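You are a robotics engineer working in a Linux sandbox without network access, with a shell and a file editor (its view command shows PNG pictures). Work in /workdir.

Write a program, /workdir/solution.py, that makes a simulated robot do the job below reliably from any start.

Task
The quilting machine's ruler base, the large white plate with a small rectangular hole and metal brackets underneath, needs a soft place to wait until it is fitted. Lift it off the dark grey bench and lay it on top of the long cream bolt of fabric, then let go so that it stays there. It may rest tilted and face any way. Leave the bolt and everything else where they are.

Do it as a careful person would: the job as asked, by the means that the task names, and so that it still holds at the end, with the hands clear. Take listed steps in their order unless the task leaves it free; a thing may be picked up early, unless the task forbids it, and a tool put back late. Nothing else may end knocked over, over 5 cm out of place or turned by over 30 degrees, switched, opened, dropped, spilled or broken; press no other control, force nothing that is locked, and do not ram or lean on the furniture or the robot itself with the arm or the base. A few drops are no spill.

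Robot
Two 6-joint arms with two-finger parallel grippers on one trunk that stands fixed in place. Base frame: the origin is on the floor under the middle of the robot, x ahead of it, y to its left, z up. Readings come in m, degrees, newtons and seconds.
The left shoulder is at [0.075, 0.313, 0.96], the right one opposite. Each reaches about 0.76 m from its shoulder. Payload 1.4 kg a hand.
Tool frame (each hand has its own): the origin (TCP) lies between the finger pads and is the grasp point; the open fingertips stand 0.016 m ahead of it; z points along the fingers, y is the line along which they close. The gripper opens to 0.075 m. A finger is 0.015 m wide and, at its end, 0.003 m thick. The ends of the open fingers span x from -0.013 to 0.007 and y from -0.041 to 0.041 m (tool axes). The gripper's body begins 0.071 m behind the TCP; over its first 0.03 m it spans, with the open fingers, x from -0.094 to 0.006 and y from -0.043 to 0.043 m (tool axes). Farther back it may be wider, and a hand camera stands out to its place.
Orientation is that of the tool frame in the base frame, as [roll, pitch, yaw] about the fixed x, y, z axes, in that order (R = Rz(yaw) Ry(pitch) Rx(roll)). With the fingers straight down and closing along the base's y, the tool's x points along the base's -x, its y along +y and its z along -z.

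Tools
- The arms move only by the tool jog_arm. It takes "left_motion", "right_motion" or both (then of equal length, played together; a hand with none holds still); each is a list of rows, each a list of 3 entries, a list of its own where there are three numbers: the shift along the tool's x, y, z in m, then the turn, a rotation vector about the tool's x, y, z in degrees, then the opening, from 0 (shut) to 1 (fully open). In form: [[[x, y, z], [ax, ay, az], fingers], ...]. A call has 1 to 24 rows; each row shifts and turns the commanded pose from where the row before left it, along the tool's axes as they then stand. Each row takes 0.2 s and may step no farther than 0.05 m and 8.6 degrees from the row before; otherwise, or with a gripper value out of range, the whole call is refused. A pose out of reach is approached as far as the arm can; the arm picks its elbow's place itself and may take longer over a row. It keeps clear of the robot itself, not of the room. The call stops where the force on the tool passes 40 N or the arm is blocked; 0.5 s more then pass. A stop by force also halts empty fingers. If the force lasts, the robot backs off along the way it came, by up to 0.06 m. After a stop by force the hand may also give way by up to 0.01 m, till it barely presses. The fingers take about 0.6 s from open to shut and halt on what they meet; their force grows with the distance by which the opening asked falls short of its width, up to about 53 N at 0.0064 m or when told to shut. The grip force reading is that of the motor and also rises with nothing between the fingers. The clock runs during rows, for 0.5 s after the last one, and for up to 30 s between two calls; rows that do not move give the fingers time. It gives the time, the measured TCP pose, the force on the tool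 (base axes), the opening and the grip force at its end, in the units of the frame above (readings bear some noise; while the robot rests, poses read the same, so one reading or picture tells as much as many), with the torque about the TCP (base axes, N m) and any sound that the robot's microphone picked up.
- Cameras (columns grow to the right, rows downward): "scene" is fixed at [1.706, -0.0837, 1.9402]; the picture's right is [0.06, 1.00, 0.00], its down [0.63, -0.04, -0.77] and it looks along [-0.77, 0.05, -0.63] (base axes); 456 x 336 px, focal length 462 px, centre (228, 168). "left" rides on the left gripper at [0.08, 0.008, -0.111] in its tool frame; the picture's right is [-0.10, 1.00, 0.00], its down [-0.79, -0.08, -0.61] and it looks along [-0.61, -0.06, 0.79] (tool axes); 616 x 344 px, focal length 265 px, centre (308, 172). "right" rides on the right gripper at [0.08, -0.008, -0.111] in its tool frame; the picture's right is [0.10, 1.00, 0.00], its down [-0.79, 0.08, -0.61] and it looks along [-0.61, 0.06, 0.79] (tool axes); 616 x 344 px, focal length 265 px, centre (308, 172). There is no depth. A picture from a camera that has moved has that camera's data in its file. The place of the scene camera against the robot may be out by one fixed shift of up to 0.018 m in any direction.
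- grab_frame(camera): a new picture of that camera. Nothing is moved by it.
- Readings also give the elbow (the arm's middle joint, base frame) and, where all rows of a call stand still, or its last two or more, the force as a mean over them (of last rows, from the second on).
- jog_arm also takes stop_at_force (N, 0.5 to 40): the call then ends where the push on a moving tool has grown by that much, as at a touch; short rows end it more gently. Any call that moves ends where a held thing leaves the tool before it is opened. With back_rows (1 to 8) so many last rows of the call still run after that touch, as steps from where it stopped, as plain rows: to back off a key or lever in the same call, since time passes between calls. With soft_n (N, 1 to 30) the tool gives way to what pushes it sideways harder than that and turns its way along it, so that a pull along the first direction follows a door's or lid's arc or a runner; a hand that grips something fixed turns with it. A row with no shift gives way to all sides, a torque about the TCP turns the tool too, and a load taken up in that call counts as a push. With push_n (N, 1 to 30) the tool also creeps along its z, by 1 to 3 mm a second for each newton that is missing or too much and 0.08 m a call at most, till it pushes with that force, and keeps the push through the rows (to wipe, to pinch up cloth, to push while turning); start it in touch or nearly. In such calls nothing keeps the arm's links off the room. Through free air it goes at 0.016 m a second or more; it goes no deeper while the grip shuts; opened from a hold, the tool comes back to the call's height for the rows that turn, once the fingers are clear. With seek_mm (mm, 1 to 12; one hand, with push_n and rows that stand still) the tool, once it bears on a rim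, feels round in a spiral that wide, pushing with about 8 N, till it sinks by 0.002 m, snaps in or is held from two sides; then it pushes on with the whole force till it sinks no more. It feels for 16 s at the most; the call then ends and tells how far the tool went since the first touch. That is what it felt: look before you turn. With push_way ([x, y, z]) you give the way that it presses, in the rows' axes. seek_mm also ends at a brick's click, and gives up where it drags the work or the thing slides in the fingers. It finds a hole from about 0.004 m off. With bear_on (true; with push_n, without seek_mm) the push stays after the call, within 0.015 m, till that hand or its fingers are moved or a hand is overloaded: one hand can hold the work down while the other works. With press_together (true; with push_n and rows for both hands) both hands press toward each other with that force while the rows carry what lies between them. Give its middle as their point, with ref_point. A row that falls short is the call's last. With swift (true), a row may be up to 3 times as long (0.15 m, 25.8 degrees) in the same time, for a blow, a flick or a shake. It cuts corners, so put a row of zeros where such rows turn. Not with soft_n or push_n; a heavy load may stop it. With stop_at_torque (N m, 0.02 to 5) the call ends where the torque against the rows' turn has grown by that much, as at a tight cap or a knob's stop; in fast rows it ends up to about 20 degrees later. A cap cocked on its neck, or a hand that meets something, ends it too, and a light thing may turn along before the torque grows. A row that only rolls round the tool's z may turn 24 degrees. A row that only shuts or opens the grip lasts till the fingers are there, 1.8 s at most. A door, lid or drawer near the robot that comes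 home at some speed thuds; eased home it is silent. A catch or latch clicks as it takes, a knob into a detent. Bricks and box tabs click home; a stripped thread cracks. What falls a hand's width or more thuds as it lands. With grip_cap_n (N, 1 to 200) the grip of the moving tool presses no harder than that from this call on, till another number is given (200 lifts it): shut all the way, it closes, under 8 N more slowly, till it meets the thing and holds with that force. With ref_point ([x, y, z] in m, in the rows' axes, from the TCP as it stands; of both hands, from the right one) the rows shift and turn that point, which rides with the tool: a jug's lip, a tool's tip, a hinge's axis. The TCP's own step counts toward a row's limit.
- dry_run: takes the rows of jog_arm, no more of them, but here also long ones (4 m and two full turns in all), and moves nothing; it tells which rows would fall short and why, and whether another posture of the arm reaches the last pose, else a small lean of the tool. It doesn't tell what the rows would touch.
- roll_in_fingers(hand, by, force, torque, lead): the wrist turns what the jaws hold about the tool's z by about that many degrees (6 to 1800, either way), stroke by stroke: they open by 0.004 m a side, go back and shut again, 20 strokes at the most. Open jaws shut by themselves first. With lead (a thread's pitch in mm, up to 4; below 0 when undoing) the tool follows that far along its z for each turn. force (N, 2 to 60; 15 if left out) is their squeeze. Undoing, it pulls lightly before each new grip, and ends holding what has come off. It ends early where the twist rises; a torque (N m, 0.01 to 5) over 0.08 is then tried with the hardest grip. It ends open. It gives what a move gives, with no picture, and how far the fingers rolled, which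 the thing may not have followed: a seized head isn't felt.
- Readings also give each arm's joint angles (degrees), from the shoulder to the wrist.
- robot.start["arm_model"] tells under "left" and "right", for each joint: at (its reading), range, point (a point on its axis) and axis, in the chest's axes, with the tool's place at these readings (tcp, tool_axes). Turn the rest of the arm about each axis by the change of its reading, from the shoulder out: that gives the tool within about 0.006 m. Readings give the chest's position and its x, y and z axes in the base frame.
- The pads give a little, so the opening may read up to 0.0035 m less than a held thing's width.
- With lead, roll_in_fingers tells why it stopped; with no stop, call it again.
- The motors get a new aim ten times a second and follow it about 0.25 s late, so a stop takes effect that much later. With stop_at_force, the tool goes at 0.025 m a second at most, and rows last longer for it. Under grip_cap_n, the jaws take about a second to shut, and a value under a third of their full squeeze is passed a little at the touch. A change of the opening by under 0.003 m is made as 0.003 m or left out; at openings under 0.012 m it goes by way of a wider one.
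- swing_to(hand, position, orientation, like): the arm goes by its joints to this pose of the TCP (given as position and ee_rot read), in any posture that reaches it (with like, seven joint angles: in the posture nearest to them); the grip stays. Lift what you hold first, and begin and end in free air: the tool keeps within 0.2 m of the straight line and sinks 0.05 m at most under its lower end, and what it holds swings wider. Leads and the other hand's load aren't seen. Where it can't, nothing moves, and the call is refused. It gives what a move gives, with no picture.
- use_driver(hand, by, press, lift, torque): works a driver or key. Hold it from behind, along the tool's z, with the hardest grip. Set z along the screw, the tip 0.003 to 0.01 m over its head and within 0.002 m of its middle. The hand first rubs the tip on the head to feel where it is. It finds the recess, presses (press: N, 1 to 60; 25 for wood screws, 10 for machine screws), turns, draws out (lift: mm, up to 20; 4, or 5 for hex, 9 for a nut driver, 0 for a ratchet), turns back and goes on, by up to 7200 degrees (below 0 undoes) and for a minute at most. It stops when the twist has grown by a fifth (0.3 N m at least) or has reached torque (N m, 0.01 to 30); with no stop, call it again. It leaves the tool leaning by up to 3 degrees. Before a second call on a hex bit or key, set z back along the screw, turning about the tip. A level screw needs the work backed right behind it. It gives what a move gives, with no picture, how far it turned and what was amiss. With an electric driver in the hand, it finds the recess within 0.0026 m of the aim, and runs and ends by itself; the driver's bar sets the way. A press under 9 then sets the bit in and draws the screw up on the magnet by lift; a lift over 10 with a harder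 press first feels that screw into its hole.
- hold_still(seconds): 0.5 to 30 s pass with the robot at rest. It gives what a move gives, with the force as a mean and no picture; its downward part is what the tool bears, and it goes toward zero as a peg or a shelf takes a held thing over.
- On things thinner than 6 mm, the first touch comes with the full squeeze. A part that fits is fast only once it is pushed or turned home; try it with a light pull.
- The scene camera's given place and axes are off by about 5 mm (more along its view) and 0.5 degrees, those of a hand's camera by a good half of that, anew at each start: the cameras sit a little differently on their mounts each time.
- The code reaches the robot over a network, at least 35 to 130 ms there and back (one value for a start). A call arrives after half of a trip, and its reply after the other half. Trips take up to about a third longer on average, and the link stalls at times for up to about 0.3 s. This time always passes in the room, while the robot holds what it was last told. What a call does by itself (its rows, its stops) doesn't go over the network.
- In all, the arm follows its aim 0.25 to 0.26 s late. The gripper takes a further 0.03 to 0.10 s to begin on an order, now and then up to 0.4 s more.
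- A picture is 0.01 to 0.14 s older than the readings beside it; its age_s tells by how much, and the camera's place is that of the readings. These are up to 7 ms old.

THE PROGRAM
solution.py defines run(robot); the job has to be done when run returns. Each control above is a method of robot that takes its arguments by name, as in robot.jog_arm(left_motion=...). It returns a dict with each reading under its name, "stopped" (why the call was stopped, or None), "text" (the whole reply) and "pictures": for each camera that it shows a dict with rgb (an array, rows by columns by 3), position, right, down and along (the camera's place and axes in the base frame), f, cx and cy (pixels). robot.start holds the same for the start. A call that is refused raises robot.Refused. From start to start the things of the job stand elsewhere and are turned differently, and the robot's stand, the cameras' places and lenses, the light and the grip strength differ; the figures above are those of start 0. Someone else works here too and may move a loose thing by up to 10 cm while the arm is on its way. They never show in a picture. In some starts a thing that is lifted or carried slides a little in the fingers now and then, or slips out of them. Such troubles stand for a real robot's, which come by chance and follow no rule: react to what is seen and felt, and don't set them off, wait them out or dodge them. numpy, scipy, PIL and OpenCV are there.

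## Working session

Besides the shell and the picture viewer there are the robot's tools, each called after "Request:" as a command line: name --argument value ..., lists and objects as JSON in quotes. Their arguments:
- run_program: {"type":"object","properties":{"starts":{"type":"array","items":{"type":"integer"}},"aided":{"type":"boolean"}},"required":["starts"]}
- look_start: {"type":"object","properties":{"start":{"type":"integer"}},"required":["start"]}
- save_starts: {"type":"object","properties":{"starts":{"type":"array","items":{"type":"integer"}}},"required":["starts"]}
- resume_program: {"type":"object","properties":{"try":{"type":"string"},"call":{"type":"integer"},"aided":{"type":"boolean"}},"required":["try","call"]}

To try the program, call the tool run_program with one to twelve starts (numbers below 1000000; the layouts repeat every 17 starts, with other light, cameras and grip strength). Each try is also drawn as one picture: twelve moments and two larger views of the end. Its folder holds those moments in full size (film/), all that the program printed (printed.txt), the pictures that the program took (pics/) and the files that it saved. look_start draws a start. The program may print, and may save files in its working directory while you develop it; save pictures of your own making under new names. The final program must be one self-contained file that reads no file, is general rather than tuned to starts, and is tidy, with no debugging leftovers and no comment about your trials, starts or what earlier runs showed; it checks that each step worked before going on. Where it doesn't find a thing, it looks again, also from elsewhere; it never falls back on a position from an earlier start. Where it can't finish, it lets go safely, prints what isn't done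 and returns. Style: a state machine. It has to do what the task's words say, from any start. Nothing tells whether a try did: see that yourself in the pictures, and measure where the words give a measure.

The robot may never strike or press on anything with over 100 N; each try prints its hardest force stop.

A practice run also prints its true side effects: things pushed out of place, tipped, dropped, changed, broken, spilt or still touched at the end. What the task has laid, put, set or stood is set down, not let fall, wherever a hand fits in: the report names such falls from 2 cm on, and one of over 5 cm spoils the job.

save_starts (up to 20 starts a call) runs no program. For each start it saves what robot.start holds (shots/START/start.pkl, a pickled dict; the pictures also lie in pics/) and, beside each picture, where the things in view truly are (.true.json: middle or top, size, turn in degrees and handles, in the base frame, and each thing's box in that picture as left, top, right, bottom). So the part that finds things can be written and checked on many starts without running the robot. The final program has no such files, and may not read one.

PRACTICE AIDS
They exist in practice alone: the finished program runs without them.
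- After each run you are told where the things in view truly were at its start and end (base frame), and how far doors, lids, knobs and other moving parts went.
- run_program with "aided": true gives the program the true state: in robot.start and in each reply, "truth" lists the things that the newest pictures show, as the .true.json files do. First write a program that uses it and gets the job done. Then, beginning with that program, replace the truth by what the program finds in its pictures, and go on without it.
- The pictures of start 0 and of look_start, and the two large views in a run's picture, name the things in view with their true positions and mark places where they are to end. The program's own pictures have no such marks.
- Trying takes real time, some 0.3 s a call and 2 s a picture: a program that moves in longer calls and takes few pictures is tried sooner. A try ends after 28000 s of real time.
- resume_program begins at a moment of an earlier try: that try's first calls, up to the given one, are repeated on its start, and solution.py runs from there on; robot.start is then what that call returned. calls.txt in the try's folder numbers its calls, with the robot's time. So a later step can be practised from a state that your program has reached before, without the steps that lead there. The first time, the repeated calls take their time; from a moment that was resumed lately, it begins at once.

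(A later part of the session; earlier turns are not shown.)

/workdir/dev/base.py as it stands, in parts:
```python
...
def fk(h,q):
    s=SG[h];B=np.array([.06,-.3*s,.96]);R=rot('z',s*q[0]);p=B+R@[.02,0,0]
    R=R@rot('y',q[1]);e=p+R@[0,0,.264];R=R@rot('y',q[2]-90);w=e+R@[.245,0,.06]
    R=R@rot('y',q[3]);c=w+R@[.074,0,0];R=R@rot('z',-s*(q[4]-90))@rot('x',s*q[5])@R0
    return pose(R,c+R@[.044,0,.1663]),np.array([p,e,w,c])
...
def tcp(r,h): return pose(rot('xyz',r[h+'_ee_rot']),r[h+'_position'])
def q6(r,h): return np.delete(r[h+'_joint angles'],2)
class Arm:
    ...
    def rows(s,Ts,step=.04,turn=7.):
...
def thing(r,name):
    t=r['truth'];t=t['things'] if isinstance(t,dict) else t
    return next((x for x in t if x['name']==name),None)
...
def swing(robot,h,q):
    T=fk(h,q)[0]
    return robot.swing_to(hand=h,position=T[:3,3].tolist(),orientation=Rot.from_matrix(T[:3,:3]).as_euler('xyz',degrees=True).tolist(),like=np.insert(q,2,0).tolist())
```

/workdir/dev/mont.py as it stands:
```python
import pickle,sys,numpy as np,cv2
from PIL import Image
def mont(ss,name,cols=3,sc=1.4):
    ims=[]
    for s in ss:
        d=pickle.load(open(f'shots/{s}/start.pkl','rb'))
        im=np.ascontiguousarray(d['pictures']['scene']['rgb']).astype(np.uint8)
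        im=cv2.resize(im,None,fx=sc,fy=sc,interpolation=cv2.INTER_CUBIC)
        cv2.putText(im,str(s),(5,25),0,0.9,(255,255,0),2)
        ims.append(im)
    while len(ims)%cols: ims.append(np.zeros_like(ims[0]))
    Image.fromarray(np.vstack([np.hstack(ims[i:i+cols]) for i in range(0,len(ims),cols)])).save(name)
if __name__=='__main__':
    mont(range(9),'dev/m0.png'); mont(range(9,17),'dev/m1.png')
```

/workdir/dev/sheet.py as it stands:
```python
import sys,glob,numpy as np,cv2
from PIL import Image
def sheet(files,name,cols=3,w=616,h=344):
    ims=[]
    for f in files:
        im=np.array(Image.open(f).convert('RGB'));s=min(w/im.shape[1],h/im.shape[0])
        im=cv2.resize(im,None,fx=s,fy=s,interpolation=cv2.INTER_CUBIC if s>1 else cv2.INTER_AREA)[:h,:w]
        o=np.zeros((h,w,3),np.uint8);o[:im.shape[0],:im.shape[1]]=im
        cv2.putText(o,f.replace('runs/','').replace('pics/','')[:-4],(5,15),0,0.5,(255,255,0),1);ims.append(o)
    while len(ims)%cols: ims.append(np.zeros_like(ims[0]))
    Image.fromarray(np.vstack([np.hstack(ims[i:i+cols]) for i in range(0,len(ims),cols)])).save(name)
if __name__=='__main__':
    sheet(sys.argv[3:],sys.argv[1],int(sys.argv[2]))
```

```bash
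cd /workdir; cat > /tmp/body.py <<'E'
def run(robot):
    L=Arm(robot,'left');L.g=0;Rr=Arm(robot,'right')
    t=robot.start['time_s']
    def rec(qc,r,tag):
        nonlocal t
        T=tcp(r,'left');C=fk('left',qc)[0];qm=q6(r,'left')
        print(tag,'dt %.1f'%(r['time_s']-t),'qc',qc.round(1),'off',(qc-qm).round(1),'e %.4f'%np.linalg.norm(T[:3,3]-C[:3,3]),'z %.3f'%T[2,3],r['stopped']);t=r['time_s']
    def sw(q):
        q=np.array(q,float);r=swing(robot,'left',q);L.cmd=fk('left',q)[0];rec(q,r,'swing')
    sw([-32.,-16,85,35,25,47]);sw([-22.,-13,82,20,35,60]);sw([-12.,-10,79,10,42,78]);sw([-6,-8,77,2,47,93])
    swing(robot,'right',np.array([-10,-15,100,30,80,0.]))
    for q in([20,-15,125,-35,70,0],[30,-10,130,-40,70,0],[10,10,110,-40,30,0],[45,0,125,-50,80,0]):
        swing(robot,'right',np.array(q,float));r=robot.grab_frame(camera='right');print(thing(r,'ruler base'))
    robot.grab_frame(camera='scene');t=r['time_s']
    sw([-4,-12,90,-20,52,106])
    for q in([45,0,125,-50,80,0],[10,10,110,-40,30,0]):
        swing(robot,'right',np.array(q,float));r=robot.grab_frame(camera='right');print(thing(r,'ruler base'))
    robot.grab_frame(camera='scene')
    swing(robot,'right',np.array([-10,-15,100,30,80,0.]));t=r['time_s']
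    sw([-6,-8,77,2,47,93]);sw([-15,-15,80,2,70,75]);sw([-15,-15,80,2,90,70]);sw([-15,-15,80,2,90,70.5]);sw([-14,-15,80,2,90,70.5]);sw([15,-15,80,2,90,70.5]);sw([-15,-15,80,2,90,70.5])
    for k in (1,2,4,8):
        q=np.array([-15+k,-15,80,2,90,70.5]);rows=L.rows([fk('left',q)[0]],.01,2)+[[[0,0,0],[0,0,0],0]]*k;r=robot.jog_arm(left_motion=rows);rec(q,r,'trail%d'%k)
        sw([-15,-15,80,2,90,70.5])
    q=np.array([15,-15,80,2,90,70.5]);rows=L.rows([fk('left',q-[30-30*i/24,0,0,0,0,0])[0] for i in range(1,25)]);r=robot.jog_arm(left_motion=rows);rec(q,r,'long')
    r=robot.grab_frame(camera='scene');print(thing(r,'ruler base'))
E
cat dev/base.py /tmp/body.py > solution.py
```

```text
(no output)
```

Request:
resume_program --try "004_start2" --call 14 --aided true

```text
start 2: the program crashed; ended at 30 s after 14 calls; force stops 0; side effects: ruler base is still touched; picture: runs/006_start2/film.png
truly, at the start (base frame, m): ruler base middle [0.528, 0.263, 0.974], turned 3.0 degrees; fabric bolt middle [0.622, -0.188, 0.967], turned -18.0 degrees; clamp bracket middle [0.478, 0.29, 1.001], slid to 0.0 (shut -0.002, open 0.0); left bench drawer middle [0.525, 0.474, 0.847], slid to 0.0 (shut 0.0, open 0.34); hex key middle [0.65, 0.45, 0.947], turned -80.0 degrees
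truly, at the end (base frame, m): ruler base middle [0.557, 0.073, 1.306], turned -8.0 degrees; fabric bolt middle [0.622, -0.188, 0.967], turned -18.0 degrees; clamp bracket middle [0.514, 0.117, 1.32], slid to 0.0 (shut -0.002, open 0.0); knurled clamp knob middle [0.51, 0.114, 1.275], turned to 0.0 degrees (shut 0.0, open 1584.0)
truly, parts that move: clamp bracket slides from -2 (shut) to 0 (open) mm: 0 at the start, 0 to 0 on the way, 0 at the end; left bench drawer slides from 0 (shut) to 340 (open) mm: 0 at the start, 0 to 0 on the way, 0 at the end; knurled clamp knob turns from 0 (shut) to 1584 (open) degrees: 0 at the start, 0 to 0 on the way, 0 at the end; right bench drawer slides from 0 (shut) to 340 (open) mm: 0 at the start, 0 to 0 on the way, 0 at the end
swing dt 1.0 qc [-32. -16.  85.  35.  25.  47.] off [ 0.  -1.7 -3.2 -6.7 -6.7  2.1] e 0.0514 z 1.255 None
swing dt 0.9 qc [-22. -13.  82.  20.  35.  60.] off [  0.1  -2.3  -2.7 -11.6  -3.4   3.4] e 0.0636 z 1.282 None
swing dt 1.0 qc [-12. -10.  79.  10.  42.  78.] off [ -0.2  -2.4  -3.1 -13.   -1.2   3.5] e 0.0758 z 1.313 None
swing dt 0.9 qc [-6. -8. 77.  2. 47. 93.] off [  0.   -2.4  -3.5 -14.2   0.1   3.7] e 0.0874 z 1.341 None
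{'name': 'ruler base', 'centre': [0.557, 0.073, 1.305], 'size': [0.35, 0.285, 0.085], 'yaw': -8.0, 'tilt': 3, 'foot_top_z': [1.253, 1.357]}
{'name': 'ruler base', 'centre': [0.557, 0.073, 1.305], 'size': [0.35, 0.285, 0.085], 'yaw': -8.0, 'tilt': 3, 'foot_top_z': [1.254, 1.357]}
{'name': 'ruler base', 'centre': [0.557, 0.073, 1.306], 'size': [0.35, 0.285, 0.085], 'yaw': -8.0, 'tilt': 3, 'foot_top_z': [1.254, 1.357]}
{'name': 'ruler base', 'centre': [0.557, 0.073, 1.306], 'size': [0.35, 0.285, 0.085], 'yaw': -8.0, 'tilt': 3, 'foot_top_z': [1.254, 1.357]}
Traceback (most recent call last):
  File "solution.py", line 81, in run
    robot.grab_frame(camera='scene');t=r['time_s']
                                       ~^^^^^^^^^^
KeyError: 'time_s'
```

```bash
cd /workdir; ls runs/006_start2/pics/*.png | xargs -n1 basename | tr '\n' ' '; python3 dev/sheet.py dev/s.png 2 $(ls runs/006_start2/pics/*_right.png | tail -4); sed -i "s/;t=r\['time_s'\]\$//; s/r\['stopped'\])\$/r['stopped']);t=r['time_s']/" /tmp/body.py; cat dev/base.py /tmp/body.py > solution.py; grep -n time_s /tmp/body.py | cut -c1-60
```

```text
019_left.png 027_right.png 029_right.png 031_right.png 033_right.png 034_scene.png 3:    t=robot.start['time_s']
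7:        print(tag,'dt %.1f'%(r['time_s']-t),'qc',qc.round(
```

View /workdir/dev/s.png

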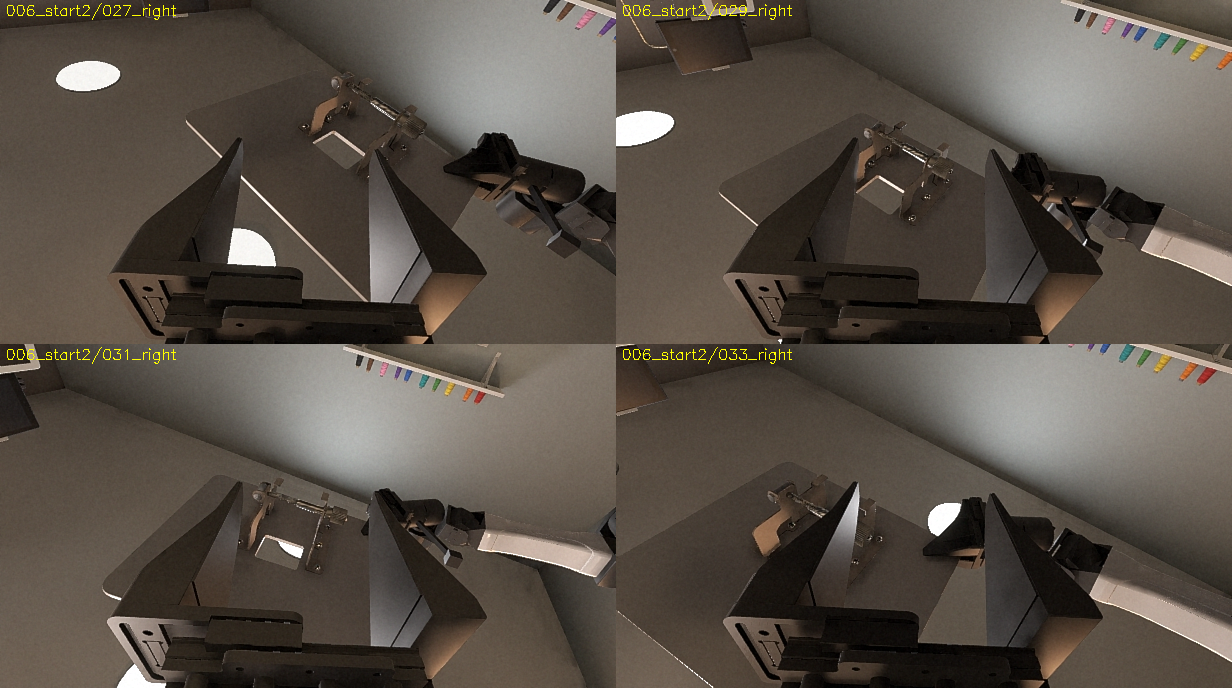

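Request:
resume_program --try "004_start2" --call 14 --aided true

```text
start 2: the program ran to its end; ended at 62 s after 38 calls; force stops 0; side effects: ruler base is still touched; picture: runs/007_start2/film.png
truly, at the start (base frame, m): ruler base middle [0.528, 0.263, 0.974], turned 3.0 degrees; fabric bolt middle [0.622, -0.188, 0.967], turned -18.0 degrees; clamp bracket middle [0.478, 0.29, 1.001], slid to 0.0 (shut -0.002, open 0.0); left bench drawer middle [0.525, 0.474, 0.847], slid to 0.0 (shut 0.0, open 0.34); hex key middle [0.65, 0.45, 0.947], turned -80.0 degrees
truly, at the end (base frame, m): ruler base middle [0.508, 0.066, 1.093], turned -16.0 degrees; fabric bolt middle [0.622, -0.188, 0.967], turned -18.0 degrees; clamp bracket middle [0.484, 0.101, 1.139], slid to 0.0 (shut -0.002, open 0.0); knurled clamp knob middle [0.471, 0.124, 1.102], turned to 0.0 degrees (shut 0.0, open 1584.0); hex key middle [0.65, 0.45, 0.947], turned -80.0 degrees
truly, parts that move: clamp bracket slides from -2 (shut) to 0 (open) mm: 0 at the start, 0 to 0 on the way, 0 at the end; left bench drawer slides from 0 (shut) to 340 (open) mm: 0 at the start, 0 to 0 on the way, 0 at the end; knurled clamp knob turns from 0 (shut) to 1584 (open) degrees: 0 at the start, 0 to 0 on the way, 0 at the end; right bench drawer slides from 0 (shut) to 340 (open) mm: 0 at the start, 0 to 0 on the way, 0 at the end
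0, 'tilt': 8, 'foot_top_z': [1.274, 1.421]}
swing dt 4.5 qc [-6. -8. 77.  2. 47. 93.] off [ -0.3  -1.9  -3.9 -11.9   1.6   3.8] e 0.0788 z 1.347 None
swing dt 1.0 qc [-15. -15.  80.   2.  70.  75.] off [  0.8  -3.5  -2.7 -15.5  -2.9   4. ] e 0.1148 z 1.345 None
swing dt 1.0 qc [-15. -15.  80.   2.  90.  70.] off [  0.1  -3.5  -3.  -18.8  -1.7   3.6] e 0.1355 z 1.326 None
swing dt 0.8 qc [-15.  -15.   80.    2.   90.   70.5] off [  0.1  -3.5  -3.3 -19.3  -0.7   4.1] e 0.1392 z 1.322 None
swing dt 0.8 qc [-14.  -15.   80.    2.   90.   70.5] off [  0.3  -3.5  -3.3 -19.3  -0.3   4. ] e 0.1396 z 1.321 None
swing dt 1.1 qc [ 15.  -15.   80.    2.   90.   70.5] off [ -0.8  -3.7  -3.6 -19.6   3.1   3.9] e 0.1435 z 1.317 None
swing dt 1.2 qc [-15.  -15.   80.    2.   90.   70.5] off [  0.8  -3.6  -3.7 -19.1  -3.5   6.8] e 0.1464 z 1.317 None
trail1 dt 1.5 qc [-14.  -15.   80.    2.   90.   70.5] off [  0.   -5.2  -5.8 -34.1  -0.7  11.2] e 0.2307 z 1.226 stopped in row 2 (left hand): the arm was blocked; the commanded pose is now the measured one
swing dt 0.9 qc [-15.  -15.   80.    2.   90.   70.5] off [ -0.3  -4.2  -3.3 -17.3  -1.6   5.8] e 0.1386 z 1.325 None
trail2 dt 2.0 qc [-13.  -15.   80.    2.   90.   70.5] off [  0.2  -6.4  -5.7 -34.6  -0.5  11.6] e 0.2406 z 1.216 stopped in row 4 (left hand): the arm was blocked; the commanded pose is now the measured one
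swing dt 1.1 qc [-15.  -15.   80.    2.   90.   70.5] off [ -0.2  -3.4  -4.  -16.6  -1.7   6.5] e 0.1362 z 1.326 None
trail4 dt 2.5 qc [-11.  -15.   80.    2.   90.   70.5] off [  0.3  -5.1  -6.5 -33.6  -0.4  12.1] e 0.2337 z 1.223 stopped in row 7 (left hand): the arm was blocked; the commanded pose is now the measured one
swing dt 1.0 qc [-15.  -15.   80.    2.   90.   70.5] off [ -0.1  -4.   -3.5 -16.8  -1.9   6.1] e 0.1371 z 1.326 None
trail8 dt 3.9 qc [ -7.  -15.   80.    2.   90.   70.5] off [ -0.3  -6.2  -6.  -35.4  -1.2  12.3] e 0.2437 z 1.213 stopped in row 14 (left hand): the arm was blocked; the commanded pose is now the measured one
swing dt 0.9 qc [-15.  -15.   80.    2.   90.   70.5] off [  0.3  -4.   -3.5 -16.5  -1.9   6.7] e 0.1374 z 1.326 None
long dt 5.9 qc [ 15.  -15.   80.    2.   90.   70.5] off [  0.   -4.9  -5.7 -33.5  -0.1  11.9] e 0.2257 z 1.231 stopped in row 24 (left hand): the arm was blocked; the commanded pose is now the measured one
{'name': 'ruler base', 'centre': [0.507, 0.066, 1.092], 'size': [0.35, 0.285, 0.085], 'yaw': -16.0, 'tilt': 38, 'foot_top_z': [0.923, 1.262]}
```

```bash
cd /workdir; ls runs/007_start2/pics/*.png | xargs -n1 basename | tr '\n' ' '; python3 - <<'E'
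import numpy as np,cv2,glob
from PIL import Image
fs=sorted(glob.glob('runs/007_start2/pics/*_right.png'))
ims=[]
for f,(x,y) in zip([fs[0],fs[1],fs[2],fs[5]],[(270,50),(200,90),(200,110),(200,60)]):
    im=np.array(Image.open(f).convert('RGB')).astype(float)
    c=im[y:y+140,x:x+200];c=np.clip((c/150)**.8*255,0,255).astype(np.uint8)
    c=cv2.resize(c,None,fx=4,fy=4,interpolation=cv2.INTER_CUBIC);cv2.putText(c,f'{f[-13:]} origin {x},{y} x4',(5,15),0,.5,(255,255,0));ims.append(c)
Image.fromarray(np.vstack([np.hstack(ims[:2]),np.hstack(ims[2:])])).save('dev/s.png')
E
```

```text
019_left.png 027_right.png 029_right.png 031_right.png 033_right.png 034_scene.png 037_right.png 039_right.png 040_scene.png 062_scene.png 
```

View /workdir/dev/s.png

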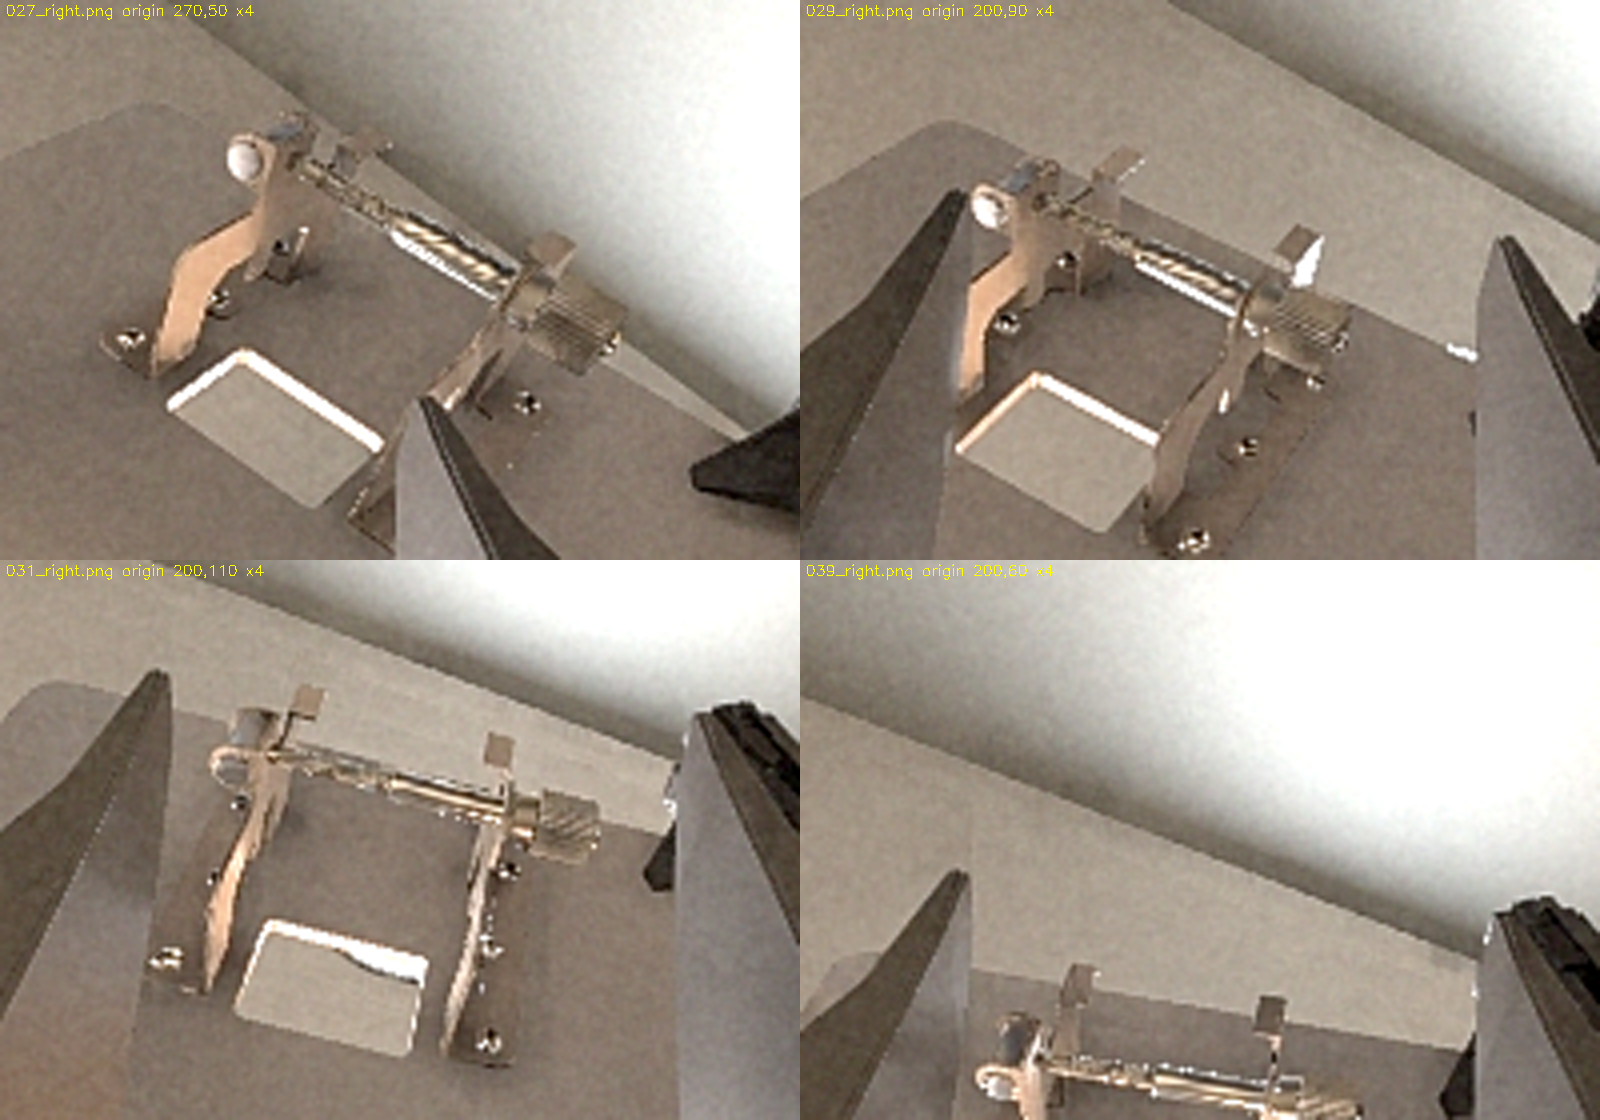

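```bash
cd /workdir; python3 - <<'E'
import numpy as np,json,pickle,cv2
np.set_printoptions(precision=4,suppress=True)
views=[('027',270,50,0,0),('029',200,90,800,0),('031',200,110,0,560)]
pts={'hole+x+y':[(243,348),(1037,372),(270,920)],'hole+x-y':[(168,405),(958,450),(235,1015)],'hole-x-y':[(318,508),(1103,533),(405,1057)],'hole-x+y':[None,None,None],
'knobend':[(612,343),(1343,337),(598,832)],'ball':[(243,158),(988,207),(228,768)],'screw+x-y':[(128,338),None,(163,960)],'screw-x-y':[None,(1192,542),(490,1042)],
'tab-x':[(552,245),(1298,238),(500,745)],'tab+x':[(368,140),(1122,160),(308,700)],'lobe+x':[(285,125),(1030,175),(252,720)],'corner++':[(135,102),(940,120),(45,683)],'screw-x+y':[(527,402),(1317,380),(507,870)]}
C=[json.load(open(f'runs/007_start2/pics/{v[0]}_right.json')) for v in views]
out={}
for k,ps in pts.items():
    A=[];b=[]
    for c,v,p in zip(C,views,ps):
        if p is None: continue
        u=v[1]+(p[0]-v[3])/4;w=v[2]+(p[1]-v[4])/4
        d=np.array(c['along'])+(u-c['cx'])/c['f']*np.array(c['right'])+(w-c['cy'])/c['f']*np.array(c['down']);d/=np.linalg.norm(d)
        M=np.eye(3)-np.outer(d,d);A.append(M);b.append(M@c['position'])
    if len(A)>1:
        x,r,_,_=np.linalg.lstsq(np.vstack(A),np.concatenate(b),rcond=None);out[k]=x;print(k,x,np.sqrt(r))
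ex=out['hole+x-y']-out['hole-x-y'];ey=out['hole+x+y']-out['hole+x-y'];print(np.linalg.norm(ex),np.linalg.norm(ey))
from scipy.spatial.transform import Rotation as Rot
R=Rot.from_euler('z',-8,degrees=True).as_matrix();o=(out['hole+x+y']+out['hole-x-y'])/2
for k,x in out.items(): print(k,R.T@(x-o))
E
```

```text
hole+x+y [0.5572 0.066  1.3633] [0.0064]
hole+x-y [0.5474 0.0216 1.3611] [0.005]
hole-x-y [0.4878 0.0335 1.3563] [0.0051]
knobend [0.4613 0.1048 1.2904] [0.0073]
ball [0.5843 0.0672 1.3006] [0.006]
screw+x-y [0.5826 0.0322 1.3645] [0.0039]
screw-x-y [0.4628 0.0478 1.3461] [0.0054]
tab-x [0.5074 0.1439 1.304 ] [0.0081]
tab+x [0.5825 0.13   1.3102] [0.0063]
lobe+x [0.5865 0.087  1.2956] [0.0084]
corner++ [0.7106 0.14   1.3757] [0.0101]
screw-x+y [0.4844 0.1459 1.3636] [0.0075]
0.06090354382119948 0.045587262639258594
hole+x+y [0.0321 0.021  0.0035]
hole+x-y [ 0.0285 -0.0244  0.0013]
hole-x-y [-0.0321 -0.021  -0.0035]
knobend [-0.0683  0.046  -0.0694]
ball [ 0.0588  0.0259 -0.0592]
screw+x-y [ 0.0619 -0.009   0.0047]
screw-x-y [-0.0589 -0.0102 -0.0137]
tab-x [-0.0281  0.0911 -0.0557]
tab+x [ 0.0482  0.0879 -0.0496]
lobe+x [ 0.0582  0.0458 -0.0642]
corner++ [0.1737 0.1156 0.0159]
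screw-x+y [-0.0512  0.0899  0.0038]
```

Request:
save_starts --starts '[17,18,19,20,21,22,23,24,25,26,27,28,29,30,31,32,33,34,35,36]'

```text
shots/17: start.pkl, pics/000_scene.true.json, pics/000_right.true.json, pics/000_left.true.json
shots/18: start.pkl, pics/000_scene.true.json, pics/000_right.true.json, pics/000_left.true.json
shots/19: start.pkl, pics/000_scene.true.json, pics/000_right.true.json, pics/000_left.true.json
shots/20: start.pkl, pics/000_scene.true.json, pics/000_right.true.json, pics/000_left.true.json
start 21: the simulator could not run this start; take another
shots/22: start.pkl, pics/000_scene.true.json, pics/000_right.true.json, pics/000_left.true.json
shots/23: start.pkl, pics/000_scene.true.json, pics/000_right.true.json, pics/000_left.true.json
shots/24: start.pkl, pics/000_scene.true.json, pics/000_right.true.json, pics/000_left.true.json
shots/25: start.pkl, pics/000_scene.true.json, pics/000_right.true.json, pics/000_left.true.json
shots/26: start.pkl, pics/000_scene.true.json, pics/000_right.true.json, pics/000_left.true.json
shots/27: start.pkl, pics/000_scene.true.json, pics/000_right.true.json, pics/000_left.true.json
shots/28: start.pkl, pics/000_scene.true.json, pics/000_right.true.json, pics/000_left.true.json
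shots/29: start.pkl, pics/000_scene.true.json, pics/000_right.true.json, pics/000_left.true.json
shots/30: start.pkl, pics/000_scene.true.json, pics/000_right.true.json, pics/000_left.true.json
shots/31: start.pkl, pics/000_scene.true.json, pics/000_right.true.json, pics/000_left.true.json
shots/32: start.pkl, pics/000_scene.true.json, pics/000_right.true.json, pics/000_left.true.json
shots/33: start.pkl, pics/000_scene.true.json, pics/000_right.true.json, pics/000_left.true.json
shots/34: start.pkl, pics/000_scene.true.json, pics/000_right.true.json, pics/000_left.true.json
shots/35: start.pkl, pics/000_scene.true.json, pics/000_right.true.json, pics/000_left.true.json
shots/36: start.pkl, pics/000_scene.true.json, pics/000_right.true.json, pics/000_left.true.json
```

Request:
save_starts --starts '[37,38,39,40,41,42,43,44,45,46,47,48,49,50,51,52,53,54,55,56]'

```text
shots/37: start.pkl, pics/000_scene.true.json, pics/000_right.true.json, pics/000_left.true.json
shots/38: start.pkl, pics/000_scene.true.json, pics/000_right.true.json, pics/000_left.true.json
shots/39: start.pkl, pics/000_scene.true.json, pics/000_right.true.json, pics/000_left.true.json
shots/40: start.pkl, pics/000_scene.true.json, pics/000_right.true.json, pics/000_left.true.json
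shots/41: start.pkl, pics/000_scene.true.json, pics/000_right.true.json, pics/000_left.true.json
shots/42: start.pkl, pics/000_scene.true.json, pics/000_right.true.json, pics/000_left.true.json
shots/43: start.pkl, pics/000_scene.true.json, pics/000_right.true.json, pics/000_left.true.json
shots/44: start.pkl, pics/000_scene.true.json, pics/000_right.true.json, pics/000_left.true.json
shots/45: start.pkl, pics/000_scene.true.json, pics/000_right.true.json, pics/000_left.true.json
shots/46: start.pkl, pics/000_scene.true.json, pics/000_right.true.json, pics/000_left.true.json
shots/47: start.pkl, pics/000_scene.true.json, pics/000_right.true.json, pics/000_left.true.json
shots/48: start.pkl, pics/000_scene.true.json, pics/000_right.true.json, pics/000_left.true.json
shots/49: start.pkl, pics/000_scene.true.json, pics/000_right.true.json, pics/000_left.true.json
shots/50: start.pkl, pics/000_scene.true.json, pics/000_right.true.json, pics/000_left.true.json
shots/51: start.pkl, pics/000_scene.true.json, pics/000_right.true.json, pics/000_left.true.json
shots/52: start.pkl, pics/000_scene.true.json, pics/000_right.true.json, pics/000_left.true.json
shots/53: start.pkl, pics/000_scene.true.json, pics/000_right.true.json, pics/000_left.true.json
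shots/54: start.pkl, pics/000_scene.true.json, pics/000_right.true.json, pics/000_left.true.json
shots/55: start.pkl, pics/000_scene.true.json, pics/000_right.true.json, pics/000_left.true.json
shots/56: start.pkl, pics/000_scene.true.json, pics/000_right.true.json, pics/000_left.true.json
```

Request:
save_starts --starts '[57,58,59,60,61,62,63,64,65,66,67,68,69,70,71,72,73,74,75,76]'

```text
shots/57: start.pkl, pics/000_scene.true.json, pics/000_right.true.json, pics/000_left.true.json
shots/58: start.pkl, pics/000_scene.true.json, pics/000_right.true.json, pics/000_left.true.json
shots/59: start.pkl, pics/000_scene.true.json, pics/000_right.true.json, pics/000_left.true.json
shots/60: start.pkl, pics/000_scene.true.json, pics/000_right.true.json, pics/000_left.true.json
shots/61: start.pkl, pics/000_scene.true.json, pics/000_right.true.json, pics/000_left.true.json
shots/62: start.pkl, pics/000_scene.true.json, pics/000_right.true.json, pics/000_left.true.json
shots/63: start.pkl, pics/000_scene.true.json, pics/000_right.true.json, pics/000_left.true.json
shots/64: start.pkl, pics/000_scene.true.json, pics/000_right.true.json, pics/000_left.true.json
shots/65: start.pkl, pics/000_scene.true.json, pics/000_right.true.json, pics/000_left.true.json
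shots/66: start.pkl, pics/000_scene.true.json, pics/000_right.true.json, pics/000_left.true.json
shots/67: start.pkl, pics/000_scene.true.json, pics/000_right.true.json, pics/000_left.true.json
shots/68: start.pkl, pics/000_scene.true.json, pics/000_right.true.json, pics/000_left.true.json
shots/69: start.pkl, pics/000_scene.true.json, pics/000_right.true.json, pics/000_left.true.json
shots/70: start.pkl, pics/000_scene.true.json, pics/000_right.true.json, pics/000_left.true.json
shots/71: start.pkl, pics/000_scene.true.json, pics/000_right.true.json, pics/000_left.true.json
start 72: the simulator could not run this start; take another
shots/73: start.pkl, pics/000_scene.true.json, pics/000_right.true.json, pics/000_left.true.json
shots/74: start.pkl, pics/000_scene.true.json, pics/000_right.true.json, pics/000_left.true.json
shots/75: start.pkl, pics/000_scene.true.json, pics/000_right.true.json, pics/000_left.true.json
shots/76: start.pkl, pics/000_scene.true.json, pics/000_right.true.json, pics/000_left.true.json
```

```bash
cd /workdir; python3 - <<'E'
import sys;sys.path.insert(0,'dev')
from mont import *
mont(range(17,47),'dev/m0.png',6,.7)
import json
for s in range(17,77):
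    t=json.load(open(f'shots/{s}/pics/000_scene.true.json'))['things'];t0=json.load(open(f'shots/{s%17}/pics/000_scene.true.json'))['things']
    d=pickle.load(open(f'shots/{s}/start.pkl','rb'));c=d['pictures']['scene']
    def col(P):
        e=np.array(P)-c['position'];z=e@c['along'];u=int(c['cx']+c['f']*(e@c['right'])/z);v=int(c['cy']+c['f']*(e@c['down'])/z)
        return np.median(c['rgb'][v-3:v+4,u-3:u+4].reshape(-1,3),0).astype(int)
    p=col(np.array(t[0]['centre'])+[.09,-.018,.038]);b=col(np.array(t[1]['centre'])+[0,0,.02])
    if s<47: print(s,t[0]['centre']==t0[0]['centre'],t[1]['centre']==t0[1]['centre'],c['position'].round(2),c['rgb'].shape[:2],p,b,(b/p).round(2))
    elif t[0]['centre']!=t0[0]['centre'] or t[1]['centre']!=t0[1]['centre']: print(s,'differs')
E
```

```text
Traceback (most recent call last):
  File "<stdin>", line 3, in <module>
  File "/workdir/dev/mont.py", line 6, in mont
    d=pickle.load(open(f'shots/{s}/start.pkl','rb'))
                  ~~~~^^^^^^^^^^^^^^^^^^^^^^^^^^^^^
FileNotFoundError: [Errno 2] No such file or directory: 'shots/21/start.pkl'
```

View /workdir/dev/m0.png

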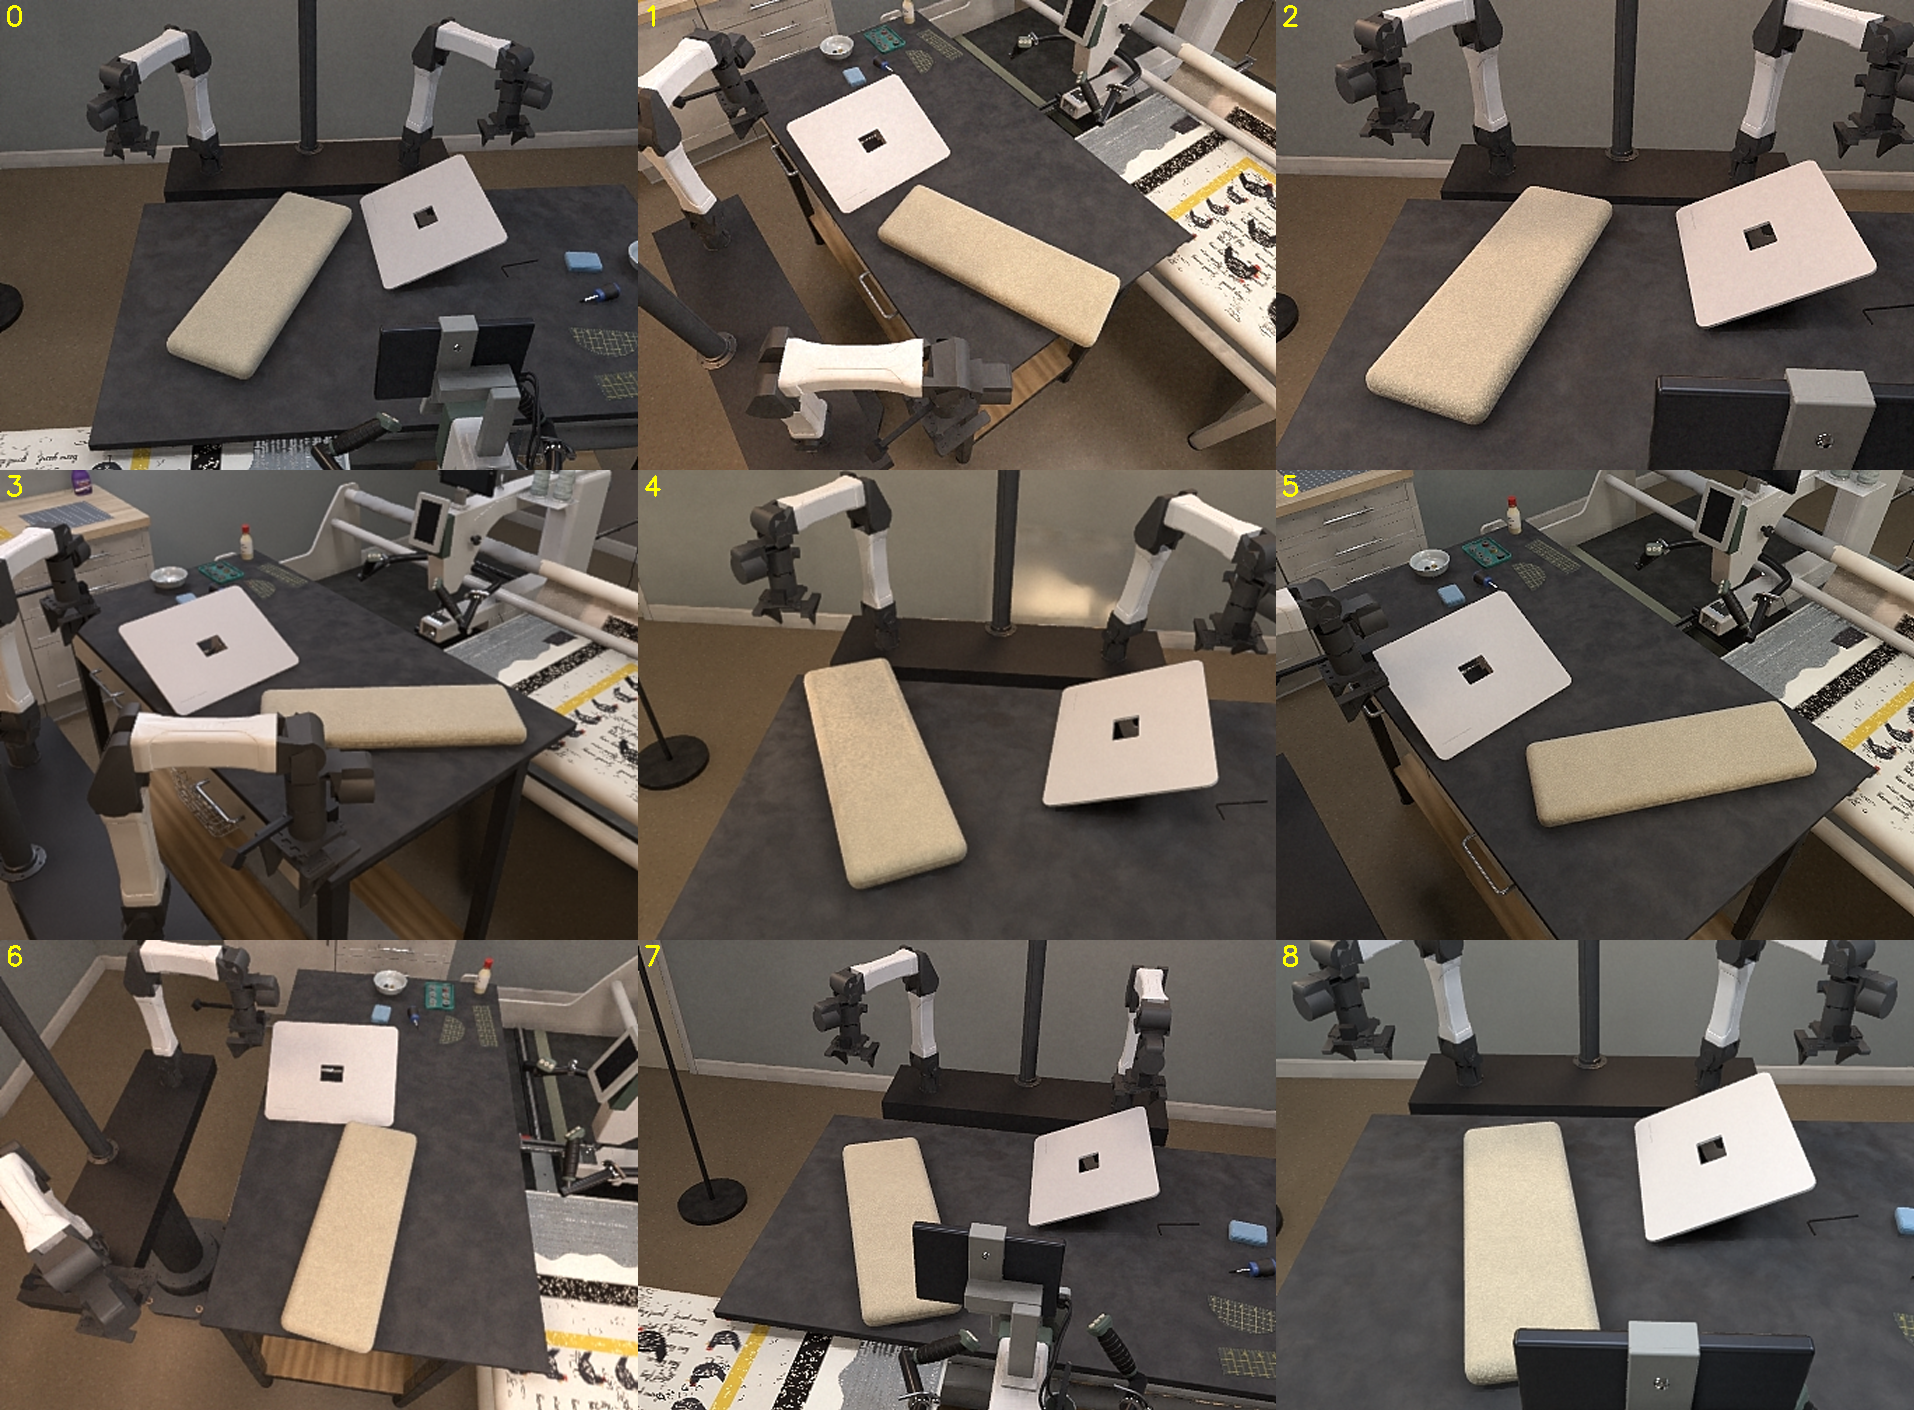

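```bash
cd /workdir; python3 - <<'E'
import sys,os;sys.path.insert(0,'dev')
from mont import *
S=[s for s in range(17,77) if os.path.exists(f'shots/{s}/start.pkl')]
mont(S[:30],'dev/m0.png',6,.6)
import json
out=[]
for s in S:
    t=json.load(open(f'shots/{s}/pics/000_scene.true.json'))['things'];t0=json.load(open(f'shots/{s%17}/pics/000_scene.true.json'))['things']
    g=lambda t,n:next((x for x in t if x['name']==n),None)
    d=pickle.load(open(f'shots/{s}/start.pkl','rb'));c=d['pictures']['scene']
    def col(P):
        e=np.array(P)-c['position'];z=e@c['along'];u=int(c['cx']+c['f']*(e@c['right'])/z);v=int(c['cy']+c['f']*(e@c['down'])/z)
        return np.median(c['rgb'][v-3:v+4,u-3:u+4].reshape(-1,3),0).astype(int)
    if g(t,'ruler base') is None or g(t,'fabric bolt') is None: print(s,'missing');continue
    p=col(np.array(g(t,'ruler base')['centre'])+[.09,-.018,.038]);b=col(np.array(g(t,'fabric bolt')['centre'])+[0,0,.02])
    out.append([*p,*b,*(b/p),*c['position'],c['f']])
    if np.abs(np.subtract(t[0]['centre'],t0[0]['centre'])).max()>.003 or np.abs(np.subtract(t[1]['centre'],t0[1]['centre'])).max()>.003: print(s,'differs',t[0]['centre'],t0[0]['centre'],t[1]['centre'],t0[1]['centre'])
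np.set_printoptions(precision=2,suppress=True,linewidth=200)
print(np.percentile(out,[0,10,50,90,100],axis=0))
E
```

```text
38 differs [0.529, 0.263, 0.974] [0.531, 0.27, 0.974] [0.592, -0.216, 0.967] [0.592, -0.216, 0.967]
55 differs [0.528, 0.263, 0.974] [0.531, 0.27, 0.974] [0.592, -0.216, 0.967] [0.592, -0.216, 0.967]
[[182.   167.   163.   178.   158.   128.     0.88   0.83   0.71  -0.18  -1.06   1.61 297.3 ]
 [202.8  193.   181.4  192.   175.4  143.8    0.9    0.86   0.74   0.06  -0.83   1.69 312.85]
 [226.   212.   203.5  212.5  188.5  158.     0.95   0.9    0.78   0.82  -0.52   1.84 399.7 ]
 [249.5  236.   234.6  235.3  215.3  184.3    0.98   0.93   0.82   1.41   0.57   2.09 461.6 ]
 [255.   254.   255.   254.   225.   205.     1.03   0.99   0.87   1.72   0.82   2.33 461.6 ]]
```

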